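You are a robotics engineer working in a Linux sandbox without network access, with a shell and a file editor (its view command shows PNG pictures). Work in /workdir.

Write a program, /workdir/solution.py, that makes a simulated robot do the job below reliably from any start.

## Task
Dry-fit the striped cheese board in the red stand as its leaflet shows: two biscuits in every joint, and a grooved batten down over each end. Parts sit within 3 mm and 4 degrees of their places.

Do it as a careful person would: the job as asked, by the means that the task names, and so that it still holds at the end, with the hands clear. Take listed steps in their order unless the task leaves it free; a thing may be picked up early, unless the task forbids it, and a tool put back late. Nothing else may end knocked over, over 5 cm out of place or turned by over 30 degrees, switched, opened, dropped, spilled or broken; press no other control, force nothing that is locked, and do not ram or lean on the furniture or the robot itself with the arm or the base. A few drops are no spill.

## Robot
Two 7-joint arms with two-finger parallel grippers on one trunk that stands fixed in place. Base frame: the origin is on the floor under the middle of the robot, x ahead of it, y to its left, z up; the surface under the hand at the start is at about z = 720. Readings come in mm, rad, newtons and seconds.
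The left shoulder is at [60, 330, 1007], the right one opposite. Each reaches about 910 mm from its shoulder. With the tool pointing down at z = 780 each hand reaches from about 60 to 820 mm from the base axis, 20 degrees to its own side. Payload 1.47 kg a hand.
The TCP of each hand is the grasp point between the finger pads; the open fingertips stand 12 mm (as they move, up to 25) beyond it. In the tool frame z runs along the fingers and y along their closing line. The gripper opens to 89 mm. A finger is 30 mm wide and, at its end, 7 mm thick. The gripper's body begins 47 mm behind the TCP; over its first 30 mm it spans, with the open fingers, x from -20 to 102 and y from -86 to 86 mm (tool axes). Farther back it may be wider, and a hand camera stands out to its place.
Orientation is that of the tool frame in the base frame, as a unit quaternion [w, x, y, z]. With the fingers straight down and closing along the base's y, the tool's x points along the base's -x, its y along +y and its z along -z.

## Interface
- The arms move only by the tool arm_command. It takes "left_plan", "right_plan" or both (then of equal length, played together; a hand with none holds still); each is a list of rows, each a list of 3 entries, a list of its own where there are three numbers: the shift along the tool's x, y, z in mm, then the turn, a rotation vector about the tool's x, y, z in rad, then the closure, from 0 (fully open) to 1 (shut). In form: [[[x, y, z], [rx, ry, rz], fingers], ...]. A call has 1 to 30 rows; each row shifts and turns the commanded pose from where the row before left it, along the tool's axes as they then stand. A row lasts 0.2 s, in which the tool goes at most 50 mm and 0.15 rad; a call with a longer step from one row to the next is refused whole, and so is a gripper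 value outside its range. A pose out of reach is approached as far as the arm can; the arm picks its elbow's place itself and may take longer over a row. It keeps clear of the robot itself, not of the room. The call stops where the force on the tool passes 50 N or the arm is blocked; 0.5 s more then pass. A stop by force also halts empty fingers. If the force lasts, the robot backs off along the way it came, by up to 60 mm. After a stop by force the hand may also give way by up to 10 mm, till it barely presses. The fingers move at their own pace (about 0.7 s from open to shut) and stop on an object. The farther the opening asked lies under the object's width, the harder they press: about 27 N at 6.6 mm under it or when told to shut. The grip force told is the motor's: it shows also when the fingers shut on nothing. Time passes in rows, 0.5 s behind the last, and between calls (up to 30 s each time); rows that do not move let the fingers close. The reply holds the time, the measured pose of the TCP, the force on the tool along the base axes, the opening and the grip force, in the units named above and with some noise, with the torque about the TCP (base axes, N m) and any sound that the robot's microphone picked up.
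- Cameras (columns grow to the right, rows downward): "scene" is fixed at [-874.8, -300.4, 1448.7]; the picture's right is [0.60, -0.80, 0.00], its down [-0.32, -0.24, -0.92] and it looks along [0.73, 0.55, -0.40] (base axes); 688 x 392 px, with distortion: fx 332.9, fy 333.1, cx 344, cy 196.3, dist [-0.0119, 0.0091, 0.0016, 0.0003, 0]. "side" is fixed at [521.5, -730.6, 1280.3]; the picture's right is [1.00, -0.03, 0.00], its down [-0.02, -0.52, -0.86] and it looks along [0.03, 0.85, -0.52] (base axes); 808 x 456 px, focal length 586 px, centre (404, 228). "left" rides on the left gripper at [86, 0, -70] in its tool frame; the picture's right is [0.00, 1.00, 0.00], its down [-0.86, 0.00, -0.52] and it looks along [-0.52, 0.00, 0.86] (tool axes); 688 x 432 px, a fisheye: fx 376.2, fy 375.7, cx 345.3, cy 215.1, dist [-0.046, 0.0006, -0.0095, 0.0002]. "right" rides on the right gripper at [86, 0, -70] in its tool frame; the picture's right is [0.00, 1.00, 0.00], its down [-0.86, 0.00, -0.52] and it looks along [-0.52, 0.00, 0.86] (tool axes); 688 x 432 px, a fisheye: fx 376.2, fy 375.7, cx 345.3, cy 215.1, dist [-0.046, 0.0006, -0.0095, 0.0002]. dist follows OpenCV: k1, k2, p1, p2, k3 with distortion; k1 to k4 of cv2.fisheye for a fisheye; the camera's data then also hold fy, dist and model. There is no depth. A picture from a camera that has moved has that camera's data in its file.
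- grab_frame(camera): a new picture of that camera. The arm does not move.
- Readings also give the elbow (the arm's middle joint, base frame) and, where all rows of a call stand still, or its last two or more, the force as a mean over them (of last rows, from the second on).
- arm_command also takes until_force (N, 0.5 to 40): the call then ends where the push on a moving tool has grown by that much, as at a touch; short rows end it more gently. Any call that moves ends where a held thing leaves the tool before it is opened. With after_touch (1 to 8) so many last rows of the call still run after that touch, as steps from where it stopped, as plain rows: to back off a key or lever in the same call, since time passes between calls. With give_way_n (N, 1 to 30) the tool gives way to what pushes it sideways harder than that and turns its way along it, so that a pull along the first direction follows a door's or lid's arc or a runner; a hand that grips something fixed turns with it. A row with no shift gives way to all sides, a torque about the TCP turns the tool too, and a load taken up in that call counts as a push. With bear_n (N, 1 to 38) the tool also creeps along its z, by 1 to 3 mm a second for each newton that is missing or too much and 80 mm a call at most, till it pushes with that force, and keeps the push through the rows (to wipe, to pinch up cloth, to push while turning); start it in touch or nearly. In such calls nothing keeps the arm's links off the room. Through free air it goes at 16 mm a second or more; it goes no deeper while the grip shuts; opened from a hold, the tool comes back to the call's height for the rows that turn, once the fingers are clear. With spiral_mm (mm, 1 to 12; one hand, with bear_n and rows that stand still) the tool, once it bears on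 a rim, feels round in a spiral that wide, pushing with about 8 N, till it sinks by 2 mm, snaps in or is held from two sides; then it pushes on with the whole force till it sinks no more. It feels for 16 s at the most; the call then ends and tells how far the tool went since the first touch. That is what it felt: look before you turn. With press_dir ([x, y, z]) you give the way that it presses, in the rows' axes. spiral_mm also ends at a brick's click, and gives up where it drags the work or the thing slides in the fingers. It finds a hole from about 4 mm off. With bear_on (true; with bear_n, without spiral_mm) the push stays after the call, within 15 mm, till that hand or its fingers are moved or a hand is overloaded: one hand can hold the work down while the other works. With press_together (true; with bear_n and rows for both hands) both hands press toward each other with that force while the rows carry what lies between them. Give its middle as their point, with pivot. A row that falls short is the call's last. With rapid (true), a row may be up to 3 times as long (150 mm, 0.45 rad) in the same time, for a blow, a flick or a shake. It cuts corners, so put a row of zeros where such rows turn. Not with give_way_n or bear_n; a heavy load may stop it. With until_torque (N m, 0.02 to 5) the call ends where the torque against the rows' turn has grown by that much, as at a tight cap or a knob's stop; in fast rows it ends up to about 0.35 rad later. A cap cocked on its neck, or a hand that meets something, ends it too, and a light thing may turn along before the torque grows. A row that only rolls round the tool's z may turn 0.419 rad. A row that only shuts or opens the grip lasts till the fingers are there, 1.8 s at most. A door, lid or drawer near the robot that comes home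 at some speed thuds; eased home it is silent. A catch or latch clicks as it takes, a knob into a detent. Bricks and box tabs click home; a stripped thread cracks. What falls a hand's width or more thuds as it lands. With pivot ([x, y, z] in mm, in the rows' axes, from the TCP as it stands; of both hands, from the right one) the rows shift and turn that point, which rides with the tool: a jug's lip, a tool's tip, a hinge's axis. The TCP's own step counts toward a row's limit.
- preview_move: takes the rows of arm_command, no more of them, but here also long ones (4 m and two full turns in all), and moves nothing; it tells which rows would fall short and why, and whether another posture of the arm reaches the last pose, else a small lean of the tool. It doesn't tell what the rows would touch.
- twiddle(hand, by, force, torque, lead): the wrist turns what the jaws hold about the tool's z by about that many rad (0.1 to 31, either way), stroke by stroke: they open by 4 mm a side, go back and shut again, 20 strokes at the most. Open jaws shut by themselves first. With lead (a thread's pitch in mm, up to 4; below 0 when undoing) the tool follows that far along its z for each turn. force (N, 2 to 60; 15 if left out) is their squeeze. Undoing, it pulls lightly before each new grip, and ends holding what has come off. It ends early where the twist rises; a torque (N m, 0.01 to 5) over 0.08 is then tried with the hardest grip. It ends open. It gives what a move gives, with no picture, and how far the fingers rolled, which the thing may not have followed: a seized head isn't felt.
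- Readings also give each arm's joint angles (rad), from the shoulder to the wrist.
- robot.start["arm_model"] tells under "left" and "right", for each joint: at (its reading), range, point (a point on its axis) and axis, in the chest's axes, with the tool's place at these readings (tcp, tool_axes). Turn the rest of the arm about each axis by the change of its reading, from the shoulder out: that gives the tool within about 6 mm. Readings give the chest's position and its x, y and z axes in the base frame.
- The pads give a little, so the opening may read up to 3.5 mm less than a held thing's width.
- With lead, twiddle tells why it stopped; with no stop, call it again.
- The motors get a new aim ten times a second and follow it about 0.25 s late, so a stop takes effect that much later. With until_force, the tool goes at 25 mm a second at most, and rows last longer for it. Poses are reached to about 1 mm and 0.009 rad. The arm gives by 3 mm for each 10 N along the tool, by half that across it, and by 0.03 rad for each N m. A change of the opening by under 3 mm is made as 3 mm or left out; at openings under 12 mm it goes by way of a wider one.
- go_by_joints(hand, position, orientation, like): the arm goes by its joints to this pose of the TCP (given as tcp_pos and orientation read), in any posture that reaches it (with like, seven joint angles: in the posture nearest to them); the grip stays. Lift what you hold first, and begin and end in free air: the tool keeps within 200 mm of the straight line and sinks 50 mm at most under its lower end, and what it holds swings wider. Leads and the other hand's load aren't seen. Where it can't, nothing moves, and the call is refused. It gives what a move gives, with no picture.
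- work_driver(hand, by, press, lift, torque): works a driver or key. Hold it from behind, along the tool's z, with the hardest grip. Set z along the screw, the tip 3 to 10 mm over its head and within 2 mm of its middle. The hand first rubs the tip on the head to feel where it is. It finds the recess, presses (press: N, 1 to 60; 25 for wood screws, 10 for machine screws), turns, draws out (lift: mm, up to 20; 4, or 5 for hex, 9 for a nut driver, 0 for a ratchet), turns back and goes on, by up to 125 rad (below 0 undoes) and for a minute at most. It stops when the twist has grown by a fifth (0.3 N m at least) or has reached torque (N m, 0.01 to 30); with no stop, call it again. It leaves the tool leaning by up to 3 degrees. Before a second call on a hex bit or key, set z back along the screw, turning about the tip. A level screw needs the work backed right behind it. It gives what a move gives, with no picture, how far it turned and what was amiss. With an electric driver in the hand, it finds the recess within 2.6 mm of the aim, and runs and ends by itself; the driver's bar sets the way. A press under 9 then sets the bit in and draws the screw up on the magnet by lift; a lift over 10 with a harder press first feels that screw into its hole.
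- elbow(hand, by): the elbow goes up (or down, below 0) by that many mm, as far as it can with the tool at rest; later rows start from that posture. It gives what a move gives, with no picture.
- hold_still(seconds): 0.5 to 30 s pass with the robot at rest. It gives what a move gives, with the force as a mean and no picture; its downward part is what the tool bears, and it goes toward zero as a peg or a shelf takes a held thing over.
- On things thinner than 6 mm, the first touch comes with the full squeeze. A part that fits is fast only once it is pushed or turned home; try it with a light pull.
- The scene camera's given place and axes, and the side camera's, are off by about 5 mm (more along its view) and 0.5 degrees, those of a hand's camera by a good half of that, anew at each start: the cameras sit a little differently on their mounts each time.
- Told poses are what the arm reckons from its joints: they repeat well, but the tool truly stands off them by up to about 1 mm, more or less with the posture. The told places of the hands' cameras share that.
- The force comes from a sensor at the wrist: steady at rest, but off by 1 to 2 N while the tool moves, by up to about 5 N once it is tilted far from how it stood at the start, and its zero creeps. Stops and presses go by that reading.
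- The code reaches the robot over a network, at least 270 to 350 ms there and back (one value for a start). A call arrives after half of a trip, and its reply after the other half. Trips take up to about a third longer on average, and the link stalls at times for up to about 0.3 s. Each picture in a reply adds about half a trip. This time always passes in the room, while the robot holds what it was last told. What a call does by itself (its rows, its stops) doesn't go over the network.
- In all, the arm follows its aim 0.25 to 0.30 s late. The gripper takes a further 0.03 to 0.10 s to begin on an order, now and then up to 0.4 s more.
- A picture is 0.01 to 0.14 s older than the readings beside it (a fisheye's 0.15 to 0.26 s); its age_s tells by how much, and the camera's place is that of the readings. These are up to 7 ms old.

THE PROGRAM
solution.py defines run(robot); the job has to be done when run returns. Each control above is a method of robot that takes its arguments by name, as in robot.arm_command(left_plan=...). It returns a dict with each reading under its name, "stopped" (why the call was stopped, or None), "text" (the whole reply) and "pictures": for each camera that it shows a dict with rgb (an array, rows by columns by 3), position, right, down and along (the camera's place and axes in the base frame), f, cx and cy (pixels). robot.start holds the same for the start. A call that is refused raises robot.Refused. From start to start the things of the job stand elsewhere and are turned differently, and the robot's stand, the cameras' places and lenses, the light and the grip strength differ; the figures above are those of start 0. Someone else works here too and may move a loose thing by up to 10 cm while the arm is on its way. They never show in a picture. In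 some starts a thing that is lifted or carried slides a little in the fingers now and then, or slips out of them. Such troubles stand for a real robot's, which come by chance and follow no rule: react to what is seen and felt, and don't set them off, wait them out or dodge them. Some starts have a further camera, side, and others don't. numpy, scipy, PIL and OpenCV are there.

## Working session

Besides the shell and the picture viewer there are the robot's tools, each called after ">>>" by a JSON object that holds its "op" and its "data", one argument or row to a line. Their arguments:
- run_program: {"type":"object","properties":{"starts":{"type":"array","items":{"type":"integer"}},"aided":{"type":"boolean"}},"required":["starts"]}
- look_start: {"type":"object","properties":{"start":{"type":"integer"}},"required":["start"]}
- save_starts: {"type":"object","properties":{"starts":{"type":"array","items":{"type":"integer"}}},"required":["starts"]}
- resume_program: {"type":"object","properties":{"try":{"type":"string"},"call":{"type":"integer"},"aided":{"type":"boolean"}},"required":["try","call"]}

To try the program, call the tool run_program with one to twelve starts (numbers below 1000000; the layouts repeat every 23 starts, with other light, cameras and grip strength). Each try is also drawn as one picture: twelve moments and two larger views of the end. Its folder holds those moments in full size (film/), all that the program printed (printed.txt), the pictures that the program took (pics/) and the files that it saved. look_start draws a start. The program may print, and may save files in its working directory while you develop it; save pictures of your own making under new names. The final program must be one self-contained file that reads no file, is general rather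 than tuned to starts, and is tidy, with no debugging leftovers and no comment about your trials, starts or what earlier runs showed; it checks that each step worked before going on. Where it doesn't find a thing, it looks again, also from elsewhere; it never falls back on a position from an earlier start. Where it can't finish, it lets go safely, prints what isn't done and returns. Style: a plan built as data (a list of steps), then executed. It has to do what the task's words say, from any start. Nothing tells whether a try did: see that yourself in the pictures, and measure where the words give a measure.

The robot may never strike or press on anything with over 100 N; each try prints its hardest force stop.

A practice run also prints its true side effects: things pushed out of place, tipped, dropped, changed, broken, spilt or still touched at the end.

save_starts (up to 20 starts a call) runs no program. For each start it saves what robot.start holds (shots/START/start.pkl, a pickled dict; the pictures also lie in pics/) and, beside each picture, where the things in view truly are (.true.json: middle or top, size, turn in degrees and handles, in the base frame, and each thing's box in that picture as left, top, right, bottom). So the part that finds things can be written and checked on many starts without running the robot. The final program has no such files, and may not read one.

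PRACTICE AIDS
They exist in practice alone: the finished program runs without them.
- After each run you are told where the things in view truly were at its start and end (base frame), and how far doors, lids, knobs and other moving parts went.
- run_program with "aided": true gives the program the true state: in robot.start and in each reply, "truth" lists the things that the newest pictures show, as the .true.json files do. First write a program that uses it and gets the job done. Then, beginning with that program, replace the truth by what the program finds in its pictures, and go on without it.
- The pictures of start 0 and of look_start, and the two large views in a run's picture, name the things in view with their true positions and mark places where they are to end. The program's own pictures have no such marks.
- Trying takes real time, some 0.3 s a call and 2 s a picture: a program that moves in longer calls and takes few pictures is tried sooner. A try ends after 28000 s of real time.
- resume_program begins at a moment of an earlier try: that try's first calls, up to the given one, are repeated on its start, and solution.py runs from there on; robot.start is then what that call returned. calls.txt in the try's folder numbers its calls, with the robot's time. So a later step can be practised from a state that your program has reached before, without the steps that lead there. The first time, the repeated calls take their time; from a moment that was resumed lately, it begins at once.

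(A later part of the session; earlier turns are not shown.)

```bash
cd /workdir; cat src/00_head.py src/28_arm.py; cat src/30_hand.py
```

```text
"""Dry-fits the striped cheese board in the red stand. Lengths are in mm, angles in rad unless named in degrees."""

import contextlib
import copy
import functools
import itertools
import math
from collections import Counter
from dataclasses import dataclass, replace

import cv2
import numpy as np
from scipy.ndimage import binary_dilation, distance_transform_edt, gaussian_filter1d, label, map_coordinates, minimum_filter1d
from scipy.optimize import least_squares
from scipy.spatial.transform import Rotation

UP = np.array([0.0, 0.0, 1.0])

# The kit. A part's own axes start in its middle and run, as it sits in the board, along the board, across it and up.
# A batten's x points out of its groove.
BENCH_Z = 720.0
STAND = np.array([260.0, 70.0, 20.0])
POCKET = np.array([236.0, 20.0, 12.0])
STAVE = np.array([180.0, 18.0, 34.0])
TONGUE = np.array([8.0, 5.0])
SLOT_OFFSET = 48.0
BISCUIT = np.array([56.0, 4.0, 23.0])
BISCUIT_RACKED_Z = BENCH_Z + 17.3
RACK = np.array([158.0, 158.0, 11.0])
BATTEN = np.array([26.0, 18.0, 170.0])
GROOVE = np.array([10.2, 10.0])  # at the ends, where it flares
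LIP_CHAMFER = 1.3
BATTEN_PLAY = 0.7
BATTEN_RACKED_Z = BENCH_Z + 91.0
HOLDER = np.array([154.0, 50.0, 26.0])
HOLDER_Z = BENCH_Z + HOLDER[2]

# ---------------------------------------------------------------- the arm's joints

SHOULDER = np.array([60.0, 330.0, 1007.0])
WRIST_BEHIND, WRIST_OFFSET = 247.0, 76.0
EASY_STRETCH, MOST_STRETCH = 625.0, 643.0  # from the shoulder to the wrist joint; the arm is straight at 650


class Arm:
    """A model of the arm that foresees which posture a move of the tool leads to."""

    def __init__(self, start, side):
        model, chest = start["arm_model"][side], Pose(start["chest position"], np.transpose(start["chest axes"]))
        self.at, self.limits = np.array(model["at"]), np.array(model["range"])
        self.points, self.axes = chest.to_base(model["point"]), np.array(model["axis"]) @ chest.R.T
        self.tool = chest * Pose(model["tcp"], np.transpose(model["tool_axes"]))

    def place(self, joints):
        """The tool's pose, and a point on each joint's axis and its direction."""
        frame, points, axes = Pose(), [], []
        for point, axis, R in zip(self.points, self.axes, turn(self.axes * (joints - self.at)[:, None])):
            points.append(frame.to_base(point))
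            axes.append(frame.R @ axis)
            frame = frame * Pose(point - R @ point, R)
        return frame * self.tool, np.array(points), np.array(axes)

    def follow(self, joints, poses):
        """The posture in which the least joint motion through the poses ends; None if it gets cramped on the way."""
        for goal in poses:
            for _ in range(12):
                tool, points, axes = self.place(joints)
                error = np.concatenate([goal.p - tool.p, 300.0 * turn_between(tool.R, goal.R)])
                if np.linalg.norm(error) < 2.0:
                    break
                jacobian = np.vstack([np.cross(axes, tool.p - points).T, 300.0 * axes.T])
                step = jacobian.T @ np.linalg.solve(jacobian @ jacobian.T + 25.0 * np.eye(6), error)
                joints = joints + step / max(1.0, np.abs(step).max() / 0.2)
            else:
                return None
            elbow_low = points[3, 2] < (points[0, 2] + points[5, 2]) / 2 + 20.0
            if elbow_low or np.any(np.abs(joints - self.limits.mean(1)) > np.ptp(self.limits, axis=1) / 2 - 0.15):
                return None
        return joints


# ---------------------------------------------------------------- moving a hand

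FINGERS_DOWN = np.diag([1.0, -1.0, -1.0])
ROW_SHIFT, ROW_TURN, MOST_ROWS = 42.0, 0.14, 30
WIDE_BERTH, RUN_UP, CARRY_HEIGHT = 15.0, 45.0, 90.0
REST_POSTURE = np.array([-0.1, 0.0, -0.1, 2.02, 0.0, 0.89, -0.2])  # the upper arm stands upright
FRESH_POSTURES = np.array([[-0.1, -0.3, -0.1, 2.15, 0.0, 0.89, -0.2], [0.7, -0.4, -0.9, 2.15, -0.3, 0.9, 0.0],
                           [-0.9, -0.4, 0.7, 2.15, 0.3, 0.9, -0.4]])  # elbow up, out and in


class Mishap(Exception):
    """Something went otherwise than planned; the step may be tried again."""


def orientation(azimuth, pitch, lean):
    """Fingers down and the camera toward the azimuth; then pitched sideways, and leant to point under the camera."""
    return Rotation.from_euler("ZXY", [azimuth, pitch, -lean]).as_matrix() @ FINGERS_DOWN


def stance_of(tool, azimuth_near):
    """A tool pose as position, azimuth, pitch and lean."""
    azimuth, pitch, lean = Rotation.from_matrix(tool.R @ FINGERS_DOWN).as_euler("ZXY")
    return np.array([*tool.p, azimuth_near + math.remainder(azimuth - azimuth_near, math.tau), pitch, -lean])


def backed_off(tool, by=RUN_UP):
    return tool * Pose([0, 0, -by])


def between_pads(pose):
    """A pose in tool axes, centred and squared as the closing fingers leave it."""
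    across = pose.R[:, np.abs(pose.R[1]).argmax()]
    return Pose(pose.p * [1, 0, 1], turn(np.cross(across * np.sign(across[1]), [0, 1, 0])) @ pose.R)


class Hull:
    """Points over the gripper, at one opening or several, and its load, in tool axes, each with the room that it needs."""

    def __init__(self, openings, load=None):
        groups = [(BODY, 22.0, 6.0), ([load.box] if load else [], 8.0, 1.0)]
        for fingers in map(finger_boxes, np.atleast_1d(openings)):
            groups += [(fingers[:6], 6.0, 1.5), (fingers[6:], 14.0, 4.0)]
        clouds = [(box.points(spacing), room) for boxes, spacing, room in groups for box in boxes]
        self.points = np.concatenate([points for points, _ in clouds])
        self.room = np.concatenate([np.full(len(points), room) for points, room in clouds])


class Hand:
    """One arm with its gripper and camera."""

    def __init__(self, robot, side):
        self.robot, self.side = robot, side
        self.mirror = 1.0 if side == "left" else -1.0
        self.shoulder = SHOULDER * [1, self.mirror, 1]
        self.arm, self.mount, self.bench = Arm(robot.start, side), NOMINAL_MOUNT, None
        self.rest = self.arm.place(REST_POSTURE)[0]
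        self.closure, self.load, self.grip_width, self.origin = 0.0, None, 0.0, None
        self.height_error = 0.0  # of the readings
        self.read(robot.start)
        self.aim = self.tool
        self.azimuth = stance_of(self.tool, self.mirror * self.joints[6])[3]

    def read(self, reply):
        w, x, y, z = reply[self.side + "_orientation"]
        self.tool = Pose(reply[self.side + "_tcp_pos"], Rotation.from_quat([x, y, z, w]).as_matrix()).raised(-self.height_error)
        self.force = np.array(reply[self.side + "_ft_force"])
        self.opening = reply[self.side + "_gripper_width"]
        self.joints = np.array(reply[self.side + "_joint angles"])
        self.stopped = reply["stopped"]

    def allow_for(self, height_error):
        self.height_error += height_error
        self.tool, self.aim = self.tool.raised(-height_error), self.aim.raised(-height_error)

    # Room and reach

    def stretch(self, tool):
        wrist = tool.to_local(self.shoulder) + [0, 0, WRIST_BEHIND]
        return math.hypot(math.hypot(wrist[0], wrist[1]) - WRIST_OFFSET, wrist[2])

    def within_reach(self, tool):
        """The pose, drawn in toward the shoulder as far as it has to be."""
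        while self.stretch(tool) > MOST_STRETCH:
            inward = (self.shoulder - tool.to_base([0, 0, -WRIST_BEHIND])) * [1, 1, 0.2]
            tool = tool.shifted(2.0 * inward / np.linalg.norm(inward))
        return tool

    def clearance(self, tool, hull, obstacles):
        """The least room to spare between the bench or an obstacle and the gripper, its load or the forearm."""
        wrist = tool.to_base([0, 0, -WRIST_BEHIND])
        points = np.concatenate([tool.to_base(hull.points), wrist + np.outer([0.1, 0.2, 0.3], self.shoulder - wrist)])
        room = np.concatenate([hull.room, [55.0] * 3])
        least = min(WIDE_BERTH, np.min(points[:, 2] - room) - BENCH_Z)
        for box in obstacles:
            near = np.abs(points - box.pose.p).max(1) < np.linalg.norm(box.half) + room + WIDE_BERTH
            if near.any():
                least = min(least, np.min(box.distance(points[near]) - room[near]))
        return least

    def hull(self):
        """The gripper as it travels. Nothing may get between empty fingers, which may still be opening."""
        widest = max(self.opening, (1.0 - self.closure) * FULL_OPENING)
        return Hull(self.opening if self.load else np.arange(widest, -1.0, -44.0), self.load)

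    def boxes(self):
        """The gripper and its load as obstacles for the other hand."""
        return [box.carried(self.tool) for box in BODY + finger_boxes(self.opening) + ([self.load.box] if self.load else [])]

    # Moves

    def play(self, poses, step=ROW_SHIFT, **options):
        """Takes the tool through the poses. A pose given twice makes it stand still for a row."""
        rows = []
        for pose in poses:
            start, spin = self.aim, Rotation.from_matrix(self.aim.R.T @ pose.R).as_rotvec()
            count = max(1, math.ceil(max(np.linalg.norm(pose.p - start.p) / step, np.linalg.norm(spin) / ROW_TURN)))
            for k in range(1, count + 1):
                rows.append([self.aim.to_local(self.aim.p + (pose.p - start.p) / count).tolist(),
                             (spin / count).tolist(), self.closure])
                self.aim = Pose(start.p + (pose.p - start.p) * k / count, start.R @ turn(spin * k / count))
            self.azimuth = stance_of(pose, self.azimuth)[3]
        for first in range(0, len(rows), MOST_ROWS):
            self.read(self.robot.arm_command(**{self.side + "_plan": rows[first:first + MOST_ROWS]}, **options))
            if self.stopped:
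                break
        if self.stopped or self.miss(self.aim) > 5.0:
            self.aim = self.tool
        self.check_load()

    def miss(self, goal):
        """How far the fingers, or the ends of a stave in them, are from where they should be."""
        return np.linalg.norm(goal.p - self.tool.p) + 60.0 * np.linalg.norm(turn_between(goal.R, self.tool.R))

    def check_load(self):
        if self.load and self.closure == 1.0 and self.opening < 0.5 * self.grip_width:
            name, self.load = self.load.kind.name, None
            raise Mishap(f"the {name} has left the {self.side} hand")

    def routes(self, start, end):
        """Ways between two stances, two poses to a row: straight, or up, across and down at growing heights."""
        ways = [[start, end]]
        for lift in (0, 30, 60, 100, 150, 210):
            height = max(start[2], end[2]) + lift
            ways.append([start, *[np.where(np.arange(6) == 2, height, s) for s in (start, end)], end])
        for way in ways:
            legs = []
            for a, b in zip(way, way[1:]):
                rows = max(np.linalg.norm(b[:3] - a[:3]) / ROW_SHIFT, np.linalg.norm(b[3:] - a[3:]) / ROW_TURN)
                if rows > 1e-3:
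                    stances = np.linspace(a, b, 2 * math.ceil(rows * 1.02) + 1)[1:]
                    legs.append([self.within_reach(Pose(s[:3], orientation(*s[3:]))) for s in stances])
            yield legs

    def way(self, start, azimuth, goal, obstacles):
        """The rows of the lowest way between two poses that gives the obstacles a wide berth."""
        hull = self.hull()
        ends = [(end.p, self.clearance(end, hull, obstacles)) for end in (start, goal)]
        best, best_spare = None, -np.inf
        for legs in self.routes(stance_of(start, azimuth), stance_of(goal, -0.4 * self.mirror)):
            spare = 0.0
            for pose in itertools.chain(*legs):
                wanted = min(WIDE_BERTH, *[room + 0.3 * np.linalg.norm(pose.p - p) for p, room in ends]) - 1.0
                room = self.clearance(pose, hull, obstacles)
                spare = min(spare, room - wanted if room > min(0.0, ends[0][1] - 0.5) else -np.inf)
                if spare <= best_spare:
                    break
            if spare > best_spare:
                best, best_spare = legs, spare
            if spare == 0.0:
                break
        if best is None:
            raise Mishap(f"the {self.side} hand has no clear way")
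        return [pose for leg in best for pose in (*leg[1::2], leg[-1])] + [goal]

    def straight(self, *poses):
        """The poses on the straight way from each of these to the next."""
        stances = [stance_of(pose, -0.4 * self.mirror) for pose in poses]
        return [pose for ends in zip(stances, stances[1:]) for leg in next(self.routes(*ends)) for pose in leg]

    def ease(self, joints, *legs):
        """For each leg of poses that the arm gets through uncramped: whether it would get back to rest from there, too."""
        ease = []
        for poses in legs:
            joints = self.arm.follow(joints, poses)
            if joints is None:
                break
            at_rest = self.arm.follow(joints, self.straight(poses[-1], self.rest))
            ease.append(at_rest is not None and at_rest[5] > 0)
        return ease

    def can_take(self, tool, load, obstacles):
        """Whether the hand can bring a load to this pose with ease and with room all round."""
        if self.stretch(tool) > EASY_STRETCH or self.clearance(tool, Hull(STAVE[2], load), obstacles) < WIDE_BERTH:
            return False
        return self.ease(FRESH_POSTURES[0], self.straight(self.rest, tool)) == [True]

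    def travel(self, goal, obstacles, then=(), carry=None):
        """Goes to a pose, from which it can then go through further ones, and carry a load on to a last one. Where
        the arm would get cramped, it first takes a fresh posture."""
        goal = self.within_reach(goal)
        way, fresh = self.way(self.aim, self.azimuth, goal, obstacles), None
        onward = []
        if carry:
            height = max(then[-1].p[2], carry.p[2]) + CARRY_HEIGHT
            onward.append(self.straight(then[-1], *[end.raised(height - end.p[2]) for end in (then[-1], carry)], carry))
        best = self.ease(self.joints, [*way, *then], *onward)
        for posture in FRESH_POSTURES:
            if best < [True] * (1 + len(onward)):
                ease = self.ease(posture, [*self.way(self.arm.place(posture)[0], 0.0, goal, obstacles), *then], *onward)
                best, fresh = (ease, posture) if ease > best else (best, fresh)
        if fresh is not None:
            self.take_posture(fresh, obstacles)
            way = self.way(self.aim, self.azimuth, goal, obstacles)
        self.play(way)
        if self.miss(goal) > 6.0:
            raise Mishap(f"the {self.side} hand did not arrive ({self.stopped or 'out of reach'})")

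    def retire(self, obstacles):
        """Goes to its rest. Where it is hemmed in, it first backs out."""
        try:
            way = self.way(self.aim, self.azimuth, self.rest, obstacles)
        except Mishap:
            self.play([self.within_reach(backed_off(self.aim))], 12.0)
            way = self.way(self.aim, self.azimuth, self.rest, obstacles)
        self.play(way)

    def take_posture(self, joints, obstacles):
        """Unwinds the arm, by way of its rest. If the robot finds no way from there, the arm stays as it is."""
        self.retire(obstacles)
        tool = self.arm.place(joints)[0]
        x, y, z, w = Rotation.from_matrix(tool.R).as_quat().tolist()
        with contextlib.suppress(self.robot.Refused):
            self.read(self.robot.elbow(hand=self.side, by=100.0))
            self.read(self.robot.go_by_joints(hand=self.side, position=tool.raised(self.height_error).p.tolist(),
                                              orientation=[w, x, y, z], like=joints.tolist()))
            self.aim = tool if self.miss(tool) < 5.0 else self.tool
        self.check_load()

    def settle(self, goal, away, tolerance=0.7):
        """Goes to a nearby pose closely. Tiny moves stall in the joints, so each correction backs away first."""
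        self.play([goal] * 3)
        for _ in range(2):
            if self.miss(goal) > tolerance:
                self.aim = self.tool
                self.play([goal.shifted(away * 10.0), goal, goal, goal])

    def feel(self, goal, force, step=4.0):
        """Goes to a pose slowly, and stops at a touch."""
        self.play([goal], step, until_force=force)
        return bool(self.stopped)

    def open(self, opening, wait=True):
        """Sets the opening, now or during the next move."""
        self.closure, self.load = 1.0 - min(opening / FULL_OPENING, 1.0), None
        if wait and abs(self.opening - opening) > 2.0:
            self.play([self.aim])

    def shut(self, part, width):
        """Grips a part, given in the base frame, across this width."""
        self.closure = 1.0
        self.play([self.aim])
        if not -3.5 < self.opening - width < 2.0 or self.opening < 1.5:
            raise Mishap(f"the {self.side} hand did not get the {part.kind.name} (opening {self.opening:.1f})")
        self.load, self.grip_width = Part(part.kind, between_pads(self.tool.inverse() * part.pose)), width

    def held(self):
        return self.load.carried(self.tool)

    # Pictures

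    def look_from(self, tool, obstacles, then=(), carry=None):
        """A view from this tool pose, or from as far above it as there is room."""
        hull = self.hull()
        poses = (self.within_reach(tool.raised(height)) for height in range(0, 100, 8))
        self.travel(next((pose for pose in poses if self.clearance(pose, hull, obstacles) > 3.0), tool), obstacles, then, carry)
        return self.view()

    def picture(self):
        return self.robot.grab_frame(camera=self.side)["pictures"][self.side]

    def view(self, picture=None, tool=None):
        """A new view, or that of a picture taken earlier from this tool pose."""
        picture, tool = picture or self.picture(), tool or self.tool
        fingers = [box.grown(0.7).carried(tool) for box in finger_boxes(self.opening)]
        return View(picture, tool * self.mount, self.bench).behind(fingers)
```

```bash
cd /workdir; sed -n 300,388p src/50_job.py; cat src/16_parts.py; cat dev/res.py dev/rcfg.py dev/h.py
```

```text
                    or plan_laying_out(held, Room(self.bare, self.obstacles()).spots(as_lying(hand.load)), self.obstacles()))
        if not transfer and (hold.part.fallen or not hold.part.free):
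            raise Mishap(f"there is no room to put the {kind.name} down")
        self.set_down(transfer.put if transfer else hold, 45.0)

    def stave_steps(self):
        """Each loose stave with the step that it is meant for: of two alike, the harder one to get goes first."""
        pairs, left = [], sorted(self.loose, key=lambda part: -part.pose.p[0])
        for step in self.steps:
            part = next((part for part in left if part.kind is step.part.kind), None)
            if step not in self.fitted and part and part.kind.shape is STAVE_SHAPE:
                pairs.append((part, step))
                left.remove(part)
        return pairs

    def bring_out_staves(self):
        """Moves the staves that the rising board would shut in."""
        for part, step in self.stave_steps()[1:]:
            if not (part.fallen or plan_fitting(self.hands, part, step.part.carried(self.stand), self.obstacles_at(step, part))):
                self.set_aside(part, step)

    # Getting a fallen part back

    def study(self, part):
        """Locates a fallen part by looking at it closely from several sides."""
        hand = min(self.hands, key=lambda hand: np.linalg.norm(hand.shoulder - part.pose.p))
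        self.use(hand)
        hand.open(FULL_OPENING, wait=False)
        shape, views = part.kind.outline, []
        azimuth = math.atan2(*(part.pose.p - hand.shoulder)[1::-1]) + next(self.study_turns)
        for pitch, lean in np.radians(STUDY_ANGLES):
            tool = looking_at(hand, orientation(azimuth, pitch, lean), part.pose.p, 130.0 + shape.half.max())
            with contextlib.suppress(Mishap):
                views.append(hand.look_from(tool, self.obstacles()))
        wood = self.stray_wood(views, part)
        near = np.linalg.norm(PlanView.grid(part.pose.p[2]) - part.pose.p, axis=-1) < 50.0 + 1.5 * shape.half.max()
        pose, likeness = wood.find(shape, self.bench_area() & near) if len(views) > 1 else (None, 0.0)
        if likeness < LIKE_ENOUGH:
            self.doubts = [point for point in self.doubts if part.box.distance(point) > 5.0]  # it may be upright after all
            raise Mishap(f"the fallen {part.kind.name} is not to be seen clearly")
        part.pose = wood.sharpened(shape, pose)
        part.pose = right_way_round(wood.views, part)

    def pick_up(self, hold, carry):
        hand = hold.grip.hand
        self.use(hand)
        hand.open(hold.opening)
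        hand.travel(hold.tool(LIFT), self.obstacles(), [hold.tool()], carry)
        self.take(hold)

    def drag(self, hold, shift):
        """Sets the fingertips on a part and slides it along."""
        hand, part = hold.grip.hand, hold.part
        self.use(hand)
        hand.open(0.0)
        hand.travel(hold.tool(LIFT), self.obstacles(), [hold.tool(), hold.tool().shifted(shift)])
        if hand.feel(hold.tool(-8.0), 3.0):
            start = hand.aim.raised(-DRAG_PRESS)
            hand.play([start])
            hand.feel(start.shifted(shift), 15.0, 8.0)
            part.pose = part.pose.shifted((hand.tool.p - start.p) * [1, 1, 0])
        hand.play([hand.within_reach(hand.aim.raised(LIFT))], 12.0)

    def retrieve(self, part, place):
        """Picks a fallen part up and, unless that grip will do, passes it to the other hand. Where it lies badly for
        that, it is first laid between the hands or slid into the open. Returns the hold by which it can be fitted."""
        for _ in range(5):
            self.study(part)
            obstacles = self.obstacles(part)
            wider = [box.grown(1.5 * self.doubts_about(part)) for box in obstacles]
            for pose in part.twins(0) if part.kind is GROOVED_BATTEN else ():
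                part.pose = pose
                if transfer := plan_fitting(self.hands, part, place, wider):
                    self.pick_up(transfer.take, transfer.put.tool())
                    return transfer.put
            takes = best_grips(taking_holds(rescue_grips(self.hands, part), part), wider, 8)
            if handover := plan_handover(takes, place, self.hands, self.obstacles()):
                self.pick_up(handover.take, handover.offering)
                return self.pass_on(handover.take.grip.hand, place)
            room = Room(self.bare, obstacles)
            if transfer := plan_laying_out(takes, room.spots(part), obstacles):
                self.pick_up(transfer.take, transfer.put.tool())
                part = self.set_down(transfer.put)
            elif slide := plan_drag(self.hands, part, room, obstacles):
                self.drag(*slide)
            else:
                break
        raise Mishap(f"no hand can pick the fallen {part.kind.name} up")

# ---------------------------------------------------------------- the parts and the leaflet

@dataclass(eq=False)
class Kind:
    """A kind of part and how it is handled."""
    name: str
    wood: str
    shape: Shape
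    symmetries: tuple  # the axes about which a half turn leaves it the same
    leans: tuple  # of the tool toward its far end, in degrees, best first
    spots: tuple  # for the fingertips, best first: how far along it and how far down its sides
    slack_axis: int  # about which it may be tilted a little as it goes in
    travel: float  # how far it goes down into its joint
    push: float  # the force that seats it, in N

    @property
    def outline(self):
        """Its shape without what tells its sides apart."""
        return BATTEN_OUTLINE if self.shape is BATTEN_SHAPE else self.shape


def stave_kind(name, wood, symmetries):
    spots = tuple((along, 19.0) for along in (0, -15, 15, -30, 30, -45))
    return Kind(name, wood, STAVE_SHAPE, symmetries, (38, 44, 50, 56, 30), spots, 0, POCKET[2], 8.0)


BOTTOM_STAVE = stave_kind("slotted walnut stave", "walnut", (2,))
TOP_STAVE = stave_kind("plain walnut stave", "walnut", (2,))
MAPLE_STAVE = stave_kind("maple stave", "maple", (0, 1, 2))
CHERRY_STAVE = stave_kind("cherry stave", "cherry", (0, 1, 2))
OVAL_BISCUIT = Kind("biscuit", "beech", BISCUIT_SHAPE, (0, 1, 2), (40, 46, 52, 58, 32, 24), ((3, 9.0),),
                    0, BISCUIT[2] / 2, 4.0)
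GROOVED_BATTEN = Kind("batten", "oak", BATTEN_SHAPE, (0,), (42, 36, 48, 54, 30, 60, 68), ((-2, 48), (-2, 60), (-2, 72)),
                      2, BATTEN[2], 8.0)


@dataclass(eq=False)
class Part:
    kind: Kind
    pose: Pose
    free: bool = False  # not in a rack, holder or joint
    fallen: bool = False  # not upright

    @property
    def box(self):
        return self.kind.shape.box(self.pose)

    @property
    def floor(self):
        """The height from which it is in sight."""
        return 2.0 + (BENCH_Z if self.free else HOLDER_Z if self.kind is GROOVED_BATTEN else BENCH_Z + RACK[2] - 1.0)

    def carried(self, frame):
        return Part(self.kind, frame * self.pose)

    def twins(self, axis):
        """Its pose, and that after a half turn about this axis if it would look the same then."""
        return [self.pose, *[self.pose.half_turned(axis)] * (axis in self.kind.symmetries)]


@dataclass(eq=False)
class Step:
    """One step of the leaflet: a part, at its place in the stand's axes."""
    name: str
    part: Part


def leaflet_steps():
    steps, floor = [], STAND[2] / 2 - POCKET[2]
    for level, kind in enumerate((BOTTOM_STAVE, MAPLE_STAVE, CHERRY_STAVE, MAPLE_STAVE, TOP_STAVE)):
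        joint = floor + level * STAVE[2]
        for end, way in (("left", 1), ("right", -1)) if level else ():
            steps.append(Step(f"{end} biscuit of joint {level}", Part(OVAL_BISCUIT, Pose([way * SLOT_OFFSET, 0, joint]))))
        steps.append(Step(f"stave {level + 1}, the {kind.name}", Part(kind, Pose([0, 0, joint + STAVE[2] / 2]))))
    batten = Pose([-(STAVE[0] + BATTEN[0]) / 2 - BATTEN_PLAY, 0, floor + BATTEN[2] / 2])
    for end, yaw in (("right", 0.0), ("left", math.pi)):
        steps.append(Step(f"{end} batten", Part(GROOVED_BATTEN, Pose(R=turn(UP * yaw)) * batten)))
    return steps




# ======== dev harness: begin with some steps done (for resume)
_init0=Job.__init__
def _init1(j,robot):
    _init0(j,robot); y0=_STAND[1]
    j.stand=Pose.level([*_STAND,730],np.pi/2)
    j.holder=Box(Pose.level([_STAND[0]+40,y0-310,HOLDER_Z-HOLDER[2]/2],0),HOLDER/2)
    j.slots=[BISCUIT_SHAPE.box(Pose.level([_STAND[0]-176+44*i,y0+dy,BISCUIT_RACKED_Z],np.pi/2)).grown(1.0) for i in range(4) for dy in(-196,-284)]
    for step in j.steps[:_DONE]:
        j.fitted[step]=step.part; place=step.part.carried(j.stand)
        j.put_in[step]=min(fitting_holds(fitting_grips(j.hands,place.kind),place),key=lambda h:h.cost+h.grip.cost)
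    _N['call']=0
Job.__init__=_init1
_fit2=Job.fit
Job.fit=lambda j,step:None if step in j.steps[:_DONE] else _fit2(j,step)
_tb0=Job.take_bearings
Job.take_bearings=lambda j,h:None if _DONE else _tb0(j,h)
_STAND=(725,0); _DONE=14; TOLERANCE[BATTEN_SHAPE]=1.3


# ======== dev harness: logging only
import pickle as _pk, time as _time, traceback as _tb
np.set_printoptions(precision=1,suppress=True,linewidth=200)
_LOG=None; _N={'call':0,'pic':0,'t':0.0,'img':0}; _FITS=[]; _TR={}
def _log(*a):
    print('%4d %6.1f'%(_N['call'],_N['t']),*a,file=_LOG,flush=True)
def _d(pose,ref):
    d=ref.inverse()*pose; return 'd%s r%s'%(d.p,(1000*Rotation.from_matrix(d.R).as_rotvec()).round())
class _Robot:
    def __init__(s,r): s._r=r; s.start=r.start; s.Refused=r.Refused
    def __getattr__(s,name):
        f=getattr(s._r,name)
        def g(**k):
            d=f(**k); _N['call']+=1; _N['t']=d.get('time_s',_N['t'])
            if name=='grab_frame':
                _N['pic']=_N['call']; _N['truth']=d.get('truth'); _TR[_N['call']]=d.get('truth')
            if d.get('stopped') or 'ound' in d['text'] : _log('   !',name,{a:b for a,b in k.items() if 'plan' not in a},str(d.get('stopped'))[:70],[l for l in d['text'].split('\n') if 'ound' in l])
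            return d
        return g
def _wrap(obj,name,after=None,before=None):
    f=obj[name] if isinstance(obj,dict) else getattr(obj,name)
    def g(*a,**k):
        if before: before(*a,**k)
        try: r=f(*a,**k)
        except Mishap as e:
            if not getattr(e,'seen',0): _log('   MISHAP in',name,e); e.seen=1
            raise
        if after: after(r,*a,**k)
        return r
    if isinstance(obj,dict): obj[name]=g
    else: setattr(obj,name,g)
_SH={id(STAND_SHAPE):'stand',id(STAVE_SHAPE):'stave',id(BISCUIT_SHAPE):'biscuit',id(BATTEN_SHAPE):'batten',id(BATTEN_END):'batten',id(BATTEN_RIM):'batten',id(BATTEN_OUTLINE):'batten'}
def _after_locate(r,views,shape,guess,slack,leeway,floor=BENCH_Z+2,whole=True):
    if _N.get('quiet'): return
    v=views[0]
    T=_N.get('truth') or []; T=T.get('things',T) if isinstance(T,dict) else T
    T=sorted([t for t in T if isinstance(t,dict) and _SH[id(shape)] in t.get('name','') and 'centre' in t],key=lambda t:np.linalg.norm(t['centre']-r[0].p))
    tr=' TRUE%s err%s yaw%s tilt%s'%(np.array(T[0]['centre']).astype(int),r[0].p-T[0]['centre'],T[0].get('yaw'),T[0].get('tilt')) if T else ''
    _log('      fit',_SH[id(shape)],'pic',getattr(v,'n',None),_d(r[0],guess),'q%.2f'%r[1],tr)
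    _FITS.append(dict(n=getattr(v,'n',None),cam=(v.camera.p,v.camera.R),clear=cv2.imencode('.png',np.minimum(v.clear/2,255).astype(np.uint8))[1],shape=_SH[id(shape)],guess=(guess.p,guess.R),pose=(r[0].p,r[0].R),q=r[1],slack=slack,leeway=leeway,floor=floor))
_wrap(globals(),'locate',_after_locate)
def _tag(r,h,*a,**k): r.n=_N['pic']
_wrap(Hand,'view',_tag)
def _st(t):
    s=stance_of(t,0); return '%s az%d pi%d le%d'%(s[:3],*np.degrees(s[3:]).round())
_wrap(Hand,'travel',lambda r,h,goal,*a,**k:_log('    travel',h.side,_st(h.tool),'miss %.1f'%h.miss(h.aim),'q',h.joints))
_wrap(Hand,'settle',lambda r,h,goal,*a,**k:_log('    settle',h.tool.p-goal.p,'miss %.1f'%h.miss(goal),'f',h.force))
_wrap(Hand,'feel',lambda r,h,goal,*a,**k:_log('    feel',r,h.tool.p-goal.p,'f',h.force,'w',h.opening))
_wrap(Hand,'shut',lambda r,h,*a,**k:_log('    shut w',h.opening,'f',h.force,'err',h.tool.p-h.aim.p))
_wrap(Hand,'play')
_wrap(Hand,'take_posture',lambda r,h,like,o:_log('    posture',h.side,h.joints,'like',like))
_wrap(Job,'lower',lambda r,*a,**k:_log('   lower -> %.1f'%r))
_wrap(Job,'see_fitted',lambda r,j,*a,**k:_log('   check',r and (r[0].p-r[1].p)@j.stand.R))
_wrap(Job,'check'); _wrap(Job,'put_back',None,lambda j,h:_log('PUTBACK'))
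_wrap(Job,'recover',None,lambda j:_log('RECOVER',j.active.side,_st(j.active.tool),'w',j.active.opening))
_wrap(Job,'take_aim',lambda r,j,hold,step:_log('   aim',(r[0].pose.p-hold.part.pose.p)@j.stand.R,'%.0f'%(1000*turn_between(hold.part.pose.R,r[0].pose.R)[2]),'over %.1f'%r[1]))
_wrap(Job,'fit',None,lambda j,step:_log('STEP',step.name))
_wrap(Job,'set_aside',None,lambda j,part,step:_log('ASIDE',part.kind.name,part.pose.p))
_wrap(Job,'take',None,lambda j,hold:_log('  take',hold.part.kind.name,hold.part.pose.p,'yaw %.1f'%np.degrees(hold.part.pose.yaw),hold.grip.hand.side,'tilt',hold.tilt))
def _true(kind,p):
    T=_N.get('truth') or []; T=T.get('things',T) if isinstance(T,dict) else T
    T=sorted([t for t in T if isinstance(t,dict) and _SH[id(kind.shape)] in t.get('name','') and 'centre' in t],key=lambda t:np.linalg.norm(t['centre']-p))
    return ' TRUE%s err%s yaw%s tilt%s'%(np.array(T[0]['centre']).astype(int),p-T[0]['centre'],T[0].get('yaw'),T[0].get('tilt')) if T else ''
def _pp(part): return '%s %s up%s yaw%d'%(part.kind.name[:8],part.pose.p,part.pose.R[2].round(2).tolist(),np.degrees(part.pose.yaw))+_true(part.kind,part.pose.p)
_ST=[]
def _keep(tag,views,shape,pose,wooden,**k):
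    _ST.append(dict(tag=tag,call=_N['call'],views=[dict(n=v.n,cam=(v.camera.p,v.camera.R),bench=v.bench,clear=cv2.imencode('.png',np.minimum(v.clear/2,255).astype(np.uint8))[1]) for v in views],shape=_SH[id(shape)],pose=pose and (pose.p,pose.R),wooden=[(b.pose.p,b.pose.R,b.half) for b in wooden],**k))
_wrap(StrayWood,'sharpened',lambda r,s,shape,guess:(_keep('sharp',s.raw,shape,r,s.wooden,guess=(guess.p,guess.R)),_log('   sharpened',_d(r,guess),'like %.2f'%s.likeness(shape,r))))
_wrap(globals(),'locate_offered',lambda r,views,shape,exp:(_keep('offer',views,shape,r,[],guess=(exp.p,exp.R)),_log('   offered',_d(r,exp),'%.2f'%mean_edge_strength(views,shape,r))))
_wrap(Job,'drag',lambda r,j,hold,shift:_log('  DRAGGED',shift,_pp(hold.part)))
_swinit=StrayWood.__init__
def _sw(s,views,wooden,*a): _swinit(s,views,wooden,*a); s.raw=views; s.wooden=wooden
StrayWood.__init__=_sw
_wrap(StrayWood,'find',lambda r,s,shape,area:(_keep('find',s.raw,shape,r[0],s.wooden,area=np.packbits(area),q=r[1]),_log('   find',_SH[id(shape)],r[0] and r[0].p,'like %.2f'%r[1])))
_wrap(Job,'study',lambda r,j,part:_log('  STUDIED',_pp(part)))
_wrap(Job,'see_offered',lambda r,j,g,grip:_log('  OFFERED',r,_pp(g.held())))
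_wrap(Job,'take_over',lambda r,j,g,grip:_log('  TAKEN OVER')); _wrap(Job,'retrieve')
_wrap(Job,'set_down',lambda r,*a,**k:_log('  SETDOWN',_pp(r)))
def _sv(r,j):
    _N['quiet']=0; _log('SURVEY stand',j.stand.p,'%.1f'%np.degrees(j.stand.yaw),[(p.kind.name[:3]+'F'*int(p.fallen),p.pose.p.round().tolist(),round(np.degrees(p.pose.yaw))) for p in j.loose])
_wrap(Job,'survey',_sv,lambda j:_N.update(quiet=1))
_run=run
_print=print
def print(*a,**k):
    if k: return _print(*a,**k)
    _print(str(' '.join(map(str,a)))[:110])
def run(robot):
    global _LOG
    _LOG=open('log.txt','w')
    try: _run(_Robot(robot))
    except Exception: _log(_tb.format_exc()); print(_tb.format_exc()[-600:])
    print('calls',_N['call'],'t',_N['t'])
    _pk.dump(_ST,open('strays.pkl','wb')); _pk.dump(_FITS,open('fits.pkl','wb')); _pk.dump(_TR,open('truth.pkl','wb'))
```

```bash
cd /workdir; sed -n 1,130p src/40_plan.py
```

```text
# ---------------------------------------------------------------- choosing grips

SIDES = [Pose(R=np.round(R)) for R in Rotation.create_group("O").as_matrix()]
BODY_POINTS = np.concatenate([box.points(10.0) for box in BODY[:3]])
FINGER_ROOM = 6.0  # between each open finger and the part
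LIFT = 35.0
HOVER = 8.0  # between the fingertips and a part that they are about to take
TIPPED = (0, 8, -8, 15, -15, 22, -22)  # degrees by which the fingers may tip a stave on the bench as they shut
EASED = (0, 1, -1, 2, -2, 3, -3, 4, -4)  # degrees by which a part may be tilted on its way into a joint


@dataclass(eq=False)
class Grip:
    hand: Hand
    tool: Pose  # in the part's axes
    width: float  # 0 for a push with shut fingers
    depth: float
    cost: float


@dataclass(eq=False)
class Hold:
    """A grip on a part in one pose, which may be tilted from its resting pose for the arm to reach it."""
    grip: Grip
    part: Part
    tilt: float
    lift: float
    cost: float

    def tool(self, height=0.0):
        tool = tilted(self.part, self.tilt) * self.grip.tool
        return tool.shifted(way_up(self.part, tool) * height)

    @property
    def opening(self):
        tipping = self.part.free * STAVE[2] * abs(math.sin(math.radians(self.tilt)))
        return self.grip.width and self.grip.width + 2 * FINGER_ROOM + tipping

    def is_clear(self, obstacles):
        hull = Hull(self.opening)
        return all(self.grip.hand.clearance(self.tool(height), hull, obstacles) >= 0
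                   for height in np.linspace(0, self.lift, 4))


def tilted(part, degrees):
    """A part's pose when it is tilted about the edge by which it rests or enters its joint."""
    if not degrees:
        return part.pose
    half, angle = part.kind.shape.half, math.radians(degrees)
    pivot, R = np.array([half[0] - 4.0, 0, -half[2]]), turn(np.eye(3)[part.kind.slack_axis] * angle)
    return part.pose * Pose(pivot - R @ pivot + UP * half[1] * abs(math.sin(angle)), R)


def way_up(part, tool):
    """The direction in which a part is lifted: along the finger pads, unless something guides it."""
    return unit(UP - tool.R[2, 1] * tool.R[:, 1]) if part.free else UP


def body_is_clear(half, tool):
    """Whether the gripper's body keeps off the part that it grips."""
    return Box(Pose(), half).distance(tool.to_base(BODY_POINTS)).min() > 5.0


def side_grips(hands, kind, side, leans, spots):
    """Grips from the side that is the z of this frame, with the camera toward its x."""
    half = np.abs(side.R.T) @ kind.shape.half
    for (i, lean), (j, (along, depth)) in itertools.product(enumerate(np.radians(leans)), enumerate(spots)):
        R = orientation(0, 0, lean)
        tips = np.array([along, 0, half[2] - depth + FINGER_WIDTH / 2 * abs(math.sin(lean))])
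        tool = Pose(tips - FINGER_REACH * R[:, 2], R)
        _, down, ahead = (tool * NOMINAL_MOUNT).to_local(half * [1, 0, 1])
        if body_is_clear(half, tool):
            cost = i + j + 4.0 * (abs(down) > 0.58 * ahead)
            yield from (Grip(hand, side * tool, 2 * half[1], depth, cost) for hand in hands)


def fitting_grips(hands, kind):
    """The grips with which a part can go into the board."""
    return [grip for twin in Part(kind, Pose()).twins(2) for grip in side_grips(hands, kind, twin, kind.leans, kind.spots)]


def carrying_grips(hands, part):
    """Grips from above on a part as it rests."""
    grips = []
    for side in SIDES:
        half = np.abs(side.R.T) @ part.kind.shape.half
        if (part.pose * side).R[2, 2] > 0.7 and half[1] < 20.0:
            spots = [(-share * half[0], min(19.0, 2 * half[2] - 2.0)) for share in ((0, 0.35, 0.7) if half[0] > 50 else (0,))]
            grips += side_grips(hands, part.kind, side, (25, 12, 38, 0), spots)
    return grips


def rescue_grips(hands, part):
    """Grips from above on a part that lies anyhow. A leaning tool takes it with the lower corners of its pads."""
    half, upward, grips = part.kind.shape.half, part.pose.R[2], []
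    length = half * (half > 50)
    for across in (*np.eye(3), *-np.eye(3)):
        width, slope = 2 * abs(across @ half), across @ upward
        if width > 60 or abs(slope) > 0.6:
            continue
        up = unit(upward - slope * across)
        shares = (0, 0.35, -0.35, 0.65, -0.65, 0.85, -0.85) if length.any() else (0,)
        for share, degrees, below in itertools.product(shares, (0, 5, -5, 15, -15, 30, -30, 45, -45, 58, -58), (6.0, 0.0)):
            lean = math.radians(degrees)
            R = np.column_stack([np.cross(across, up), across, up]) @ orientation(0, 0, lean)
            inset = min(6.0, (below / 2 + 1.2) / abs(math.sin(lean))) if degrees else FINGER_WIDTH / 2
            beyond = (below - inset * abs(math.sin(lean))) / math.cos(lean)
            tool = Pose(share * length, R) * Pose([np.sign(lean) * (FINGER_WIDTH / 2 - inset), 0, beyond - finger_reach(width)])
            if body_is_clear(half, tool):
                cost = abs(degrees) / (30.0 if below else 8.0) + 2.0 * abs(share) + 2.0 * (below == 0)
                grips += [Grip(hand, tool, width, below, cost) for hand in hands]
    return grips


def holds(grips, parts, tilts, lift):
    """The ways in which these grips reach a part in one of these poses, straight up from it too; cheapest first."""
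    found = []
    for part, tilt in itertools.product(parts, tilts):
        pose = tilted(part, tilt)
        for grip in grips:
            hand, tool = grip.hand, pose * grip.tool
            if tool.R[2, 2] < -0.3:
                above = tool.shifted(way_up(part, tool) * max(lift, grip.depth + HOVER))
                stretch = max(hand.stretch(tool), hand.stretch(above))
                if stretch <= MOST_STRETCH:
                    twist = abs(math.remainder(tool.yaw + 0.8 * hand.mirror, math.tau))
                    across = -hand.mirror * tool.p[1] / 200.0
                    strain = max(0.0, stretch - EASY_STRETCH) / 5.0 + max(0.0, twist - 1.0) + max(0.0, across)
                    found.append(Hold(grip, part, tilt, lift, strain + abs(tilt) * (0.25 if part.free else 3.0)))
    return sorted(found, key=lambda hold: hold.cost)
```

```bash
cd /workdir; grep -v "fit batten\|travel\|settle\|posture\|! arm" runs/032_start57/log.txt | sed -E 's/ +/ /g' | cut -c1-130 | awk '$1>=330 && $1<=470' | head -120
```

```text
 330 705.0 shut w 18.0 f [ 0. -0.7 0.5] err [-0.7 0.1 1.1]
 333 708.4 fit stave pic 333 d[-0.6 -0. -2.9] r[-1. 1. -4.] q0.93 
 333 708.4 fit stave pic 333 d[-0.6 -0. -2.9] r[-1. 1. -4.] q0.93 
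 333 708.4 fit stave pic 333 d[0.5 0.1 0.2] r[ 0. -0. 2.] q0.83 
 333 708.4 fit stave pic 333 d[0.5 0.1 0.2] r[ 0. -0. 2.] q0.83 
 333 708.4 aim [0.5 0.3 0. ] 1 over 0.0
 337 717.4 feel False [0.5 0.4 3.2] f [-0.7 -0.7 3.9] w 18.0
 337 717.4 lower -> -2.7
 341 722.1 fit stand pic 341 d[-0.2 0.6 -2.9] r[ 1. 1. -3.] q1.00 
 341 722.1 fit stave pic 341 d[-0. 0.5 0.1] r[-0. -0. 4.] q0.83 
 341 722.1 check [-0. 0.5 -0. ]
 341 722.1 STEP left biscuit of joint 3
 343 726.0 fit biscuit pic 343 d[2.1 0.4 1. ] r[-0. 0. -3.] q1.00 
 345 728.2 fit biscuit pic 345 d[-0.5 0.2 1. ] r[-0. -0. -3.] q1.00 
 345 728.2 take biscuit [ 592.4 -384.1 737.3] yaw -90.2 right tilt 0
 346 730.9 feel False [ 0.6 -0.1 1.1] f [-0.1 -0.5 0.7] w 16.4
 347 732.4 shut w 4.0 f [-0.2 -1. 0.8] err [ 0.6 -0.1 1.1]
 350 737.0 fit biscuit pic 350 d[5.4 0. 0.2] r[ 0. -0. 0.] q0.00 
 350 737.0 fit stave pic 350 d[ 0.3 0.3 -1.4] r[-0. 0. -2.] q1.00 
 350 737.0 fit stave pic 350 d[ 0.3 0.3 -1.4] r[-0. 0. -2.] q1.00 
 350 737.0 aim [ 0.3 0.9 -0. ] 2 over 0.0
 354 746.4 feel True [ 0.6 -0.3 5.4] f [ 0.2 -0.3 1.1] w 4.0
 354 746.4 lower -> -0.6
 358 751.3 fit stave pic 358 d[-0.3 1.4 0.1] r[-0. 0. -1.] q0.67 
 358 751.3 fit stave pic 358 d[-0.3 1.4 0.1] r[-0. 0. -1.] q0.67 
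 358 751.3 fit biscuit pic 358 d[-0.2 -0.4 -0.6] r[26. -3. -1.] q0.94 
 358 751.3 check [ 0.2 0.4 -0. ]
 358 751.3 STEP right biscuit of joint 3
 360 754.7 fit biscuit pic 360 d[0.7 0.6 0.9] r[-0. 0. -1.] q1.00 
 362 756.8 fit biscuit pic 362 d[-0.8 0. 0. ] r[ 0. -0. 14.] q1.00 
 362 756.8 take biscuit [ 592.6 -296.7 737.3] yaw -90.1 right tilt 0
 363 759.3 feel False [-1. -0.6 -0.1] f [ 0.3 -0.3 0.9] w 16.0
 364 760.7 shut w 4.0 f [ 0.2 -0.7 0.7] err [-1. -0.7 0.1]
 367 764.7 fit biscuit pic 367 d[-0.4 -0. 0. ] r[0. 0. 0.] q1.00 
 367 764.7 fit stave pic 367 d[-0.1 0. -1.6] r[-0. 1. -2.] q1.00 
 367 764.7 fit stave pic 367 d[-0.1 0. -1.6] r[-0. 1. -2.] q1.00 
 367 764.7 aim [-0.1 0.4 0. ] 3 over 0.0
 371 773.6 feel True [0.5 0.2 5. ] f [-0.2 -0.6 1.2] w 4.0
 371 773.6 lower -> -1.0
 375 778.5 fit stave pic 375 d[0.5 0.2 0. ] r[ 0. -0. -4.] q0.40 
 375 778.5 fit stave pic 375 d[ 0.5 0.2 -0. ] r[ 0. -0. -4.] q0.40 
 375 778.5 fit biscuit pic 375 d[ 0.8 -0.2 -0.5] r[32. -6. -1.] q1.00 
 375 778.5 check [-0.8 0.2 0. ]
 375 778.5 STEP stave 4, the maple stave
 377 782.5 fit stave pic 377 d[-1.4 -0.2 -0.2] r[-0. -0. -2.] q0.33 
 377 782.5 MISHAP in fit the maple stave is not where it was seen
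 377 782.5 RECOVER right [550.3 128.5 847.5] az101 pi0 le38 w 30.0
 389 804.0 SURVEY stand [725. -99.7 730. ] 90.1 [('pla', [685.0, 234.0, 737.0], 16), ('map', [542.0, 173.0, 737.0], 101), ('bis', 
 389 804.0 STEP stave 4, the maple stave
 392 818.2 fit stave pic 392 d[ 0.2 -0.7 -1.9] r[-0. -0. 2.] q0.83 
 394 820.6 fit stave pic 394 d[-0.4 0.1 -0.2] r[-0. 0. -2.] q0.67 
 394 820.6 take maple stave [542.4 173.7 737. ] yaw 101.1 right tilt 0
 395 823.5 feel False [1. 0.2 1.5] f [ 0.3 -0.2 0.7] w 29.6
 396 825.0 shut w 18.0 f [0.2 0. 0.7] err [0.9 0.3 1.5]
 399 829.5 fit stave pic 399 d[ 0.1 -0.1 -1.6] r[-0. 1. 5.] q0.67 
 399 829.5 fit stave pic 399 d[ 0.1 -0.1 -1.6] r[-0. 1. 5.] q0.67 
 399 829.5 fit stave pic 399 d[-0.1 -0.9 -0.8] r[ 0. 0. -6.] q1.00 
 399 829.5 fit stave pic 399 d[-0.1 -0.9 -0.8] r[ 0. 0. -6.] q1.00 
 399 829.5 aim [-0.1 -0.7 0. ] -5 over 0.0
 403 838.5 feel False [1.1 1. 6. ] f [-1.2 -1.1 6.6] w 18.0
 403 838.5 lower -> -0.0
 407 843.2 fit stand pic 407 d[-0.6 0.5 -2.3] r[-0. 0. -4.] q1.00 
 407 843.2 fit stave pic 407 d[-0.3 -1.1 1.5] r[ 0. -0. -2.] q0.83 
 407 843.2 check [-0.4 -1.1 0. ]
 407 843.2 STEP left biscuit of joint 4
 409 847.1 fit biscuit pic 409 d[2.1 1.2 1. ] r[-0. 0. -3.] q1.00 
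 411 849.2 fit biscuit pic 411 d[-0.4 -0.4 1.4] r[-0. -0. -2.] q1.00 
 411 849.2 take biscuit [ 549.2 -384.1 737.3] yaw -90.1 right tilt 0
 412 851.7 feel False [ 0.4 -0.9 0. ] f [ 0. -0.3 0.3] w 16.4
 413 853.0 shut w 4.0 f [ 0.4 -0.2 0.6] err [ 0.4 -1. 0.3]
 416 857.6 fit biscuit pic 416 d[-0.1 -0.5 -0. ] r[ 0. -0. 1.] q1.00 
 416 857.6 fit stave pic 416 d[0.1 0.2 0.1] r[-0. 0. -2.] q0.86 
 416 857.6 fit stave pic 416 d[0.1 0.2 0.1] r[-0. 0. -2.] q0.86 
 416 857.6 aim [ 0.1 -1.1 -0. ] -4 over 0.0
 420 866.9 feel True [ 0.4 -0.1 5.2] f [-0.2 0.3 1.1] w 4.0
 420 866.9 lower -> -0.8
 424 871.9 fit stave pic 424 d[ 0.8 1.1 -0. ] r[-0. 0. 4.] q1.00 
 424 871.9 fit stave pic 424 d[ 0.8 1.1 -0. ] r[-0. 0. 4.] q1.00 
 424 871.9 fit biscuit pic 424 d[ 2.2 -0.3 -0.2] r[45. 5. -2.] q0.50 
 424 871.9 check [-2.2 0.3 0. ]
 424 871.9 STEP right biscuit of joint 4
 426 875.6 fit biscuit pic 426 d[-0. 1. 0.6] r[-0. 0. -3.] q1.00 
 428 877.7 fit biscuit pic 428 d[-0.5 0.1 1.5] r[-0. -0. 3.] q1.00 
 428 877.7 take biscuit [ 549. -296. 737.3] yaw -90.2 right tilt 0
 429 880.2 feel False [-0.6 -0.3 -0.4] f [ 0. -0.3 0. ] w 16.0
 430 881.5 shut w 4.0 f [ 0.3 -0.4 0.1] err [-0.5 -0.5 -0.5]
 433 885.9 fit biscuit pic 433 d[ 0.3 0.6 -0. ] r[-0. -0. -1.] q1.00 
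 433 885.9 fit stave pic 433 d[-0.4 0.2 0.1] r[0. 0. 3.] q0.86 
 433 885.9 fit stave pic 433 d[-0.4 0.2 0.1] r[0. 0. 3.] q0.86 
 433 885.9 aim [-0.4 -0.9 0. ] 1 over 0.0
 436 893.0 feel True [0.8 0.7 5.3] f [ 0. -0.5 1.5] w 4.0
 436 893.0 lower -> -0.7
 440 897.9 fit stave pic 440 d[ 2.1 -0.1 -1.5] r[-0. 1. 5.] q0.83 
 440 897.9 fit stave pic 440 d[ 2.1 -0.1 -1.6] r[-0. 1. 5.] q0.83 
 440 897.9 fit biscuit pic 440 d[ 1.2 -0.8 -0.1] r[ 66. -23. 2.] q1.00 
 440 897.9 check [-1.2 0.8 -0. ]
 440 897.9 STEP stave 5, the plain walnut stave
 442 902.3 fit stave pic 442 d[-1.5 0.2 0.5] r[ 0. -1. -6.] q0.50 
 444 904.7 fit stave pic 444 d[ 1.3 -0.3 -1.4] r[ 0. -0. -2.] q0.67 
 444 904.7 take plain walnut stave [683.4 234. 737. ] yaw 15.4 right tilt 0
 445 907.8 feel False [-1.9 -0.4 0.5] f [-0.3 -0.4 0.7] w 30.0
 446 909.2 shut w 18.0 f [-0.2 -0.4 0.6] err [-1.9 -0.5 0.5]
 449 914.1 fit stave pic 449 d[ 4. 0.1 -6.4] r[ 0. 1. -6.] q1.00 
 449 914.1 fit stave pic 449 d[ 4. 0.1 -6.4] r[ 0. 1. -6.] q1.00 
 449 914.1 fit stave pic 449 d[ 0.5 0.6 -0.3] r[-0. 0. 4.] q1.00 
 449 914.1 fit stave pic 449 d[ 0.5 0.6 -0.3] r[-0. 0. 4.] q1.00 
 449 914.1 aim [ 0.5 0.1 -0. ] 4 over 0.0
 452 921.5 feel False [ 0.4 -0.1 1.2] f [ 0. -0.3 2.5] w 18.0
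 452 921.5 lower -> -4.7
 456 925.8 fit stand pic 456 d[-0.6 0.4 -1.1] r[ 0. 0. -4.] q0.96 
 456 925.8 fit stave pic 456 d[-2.4 -1.1 0.4] r[-0. 0. 4.] q0.67 
 456 925.8 check [-2.4 -1.1 0. ]
 458 928.2 fit stand pic 458 d[-0. 0.6 -1.4] r[-0. 0. -2.] q1.00 
 458 928.2 fit stave pic 458 d[-1.8 -0.9 -0.3] r[-0. 0. 1.] q1.00 
 458 928.2 check [-1.8 -0.9 0. ]
 460 933.1 feel False [ 0.3 -0.4 -0.8] f [ 0.1 -0.3 0.2] w 29.6
 461 934.6 shut w 18.0 f [ 0. -0.1 0.9] err [ 0.3 -0.4 -0.5]
 466 942.7 feel True [ 1.3 0.4 14. ] f [0. 0.2 2.1] w 18.0
 466 942.7 lower -> 8.1
 470 947.1 fit stand pic 470 d[-0.4 0.2 -2.4] r[-0. 1. -4.] q1.00 
```

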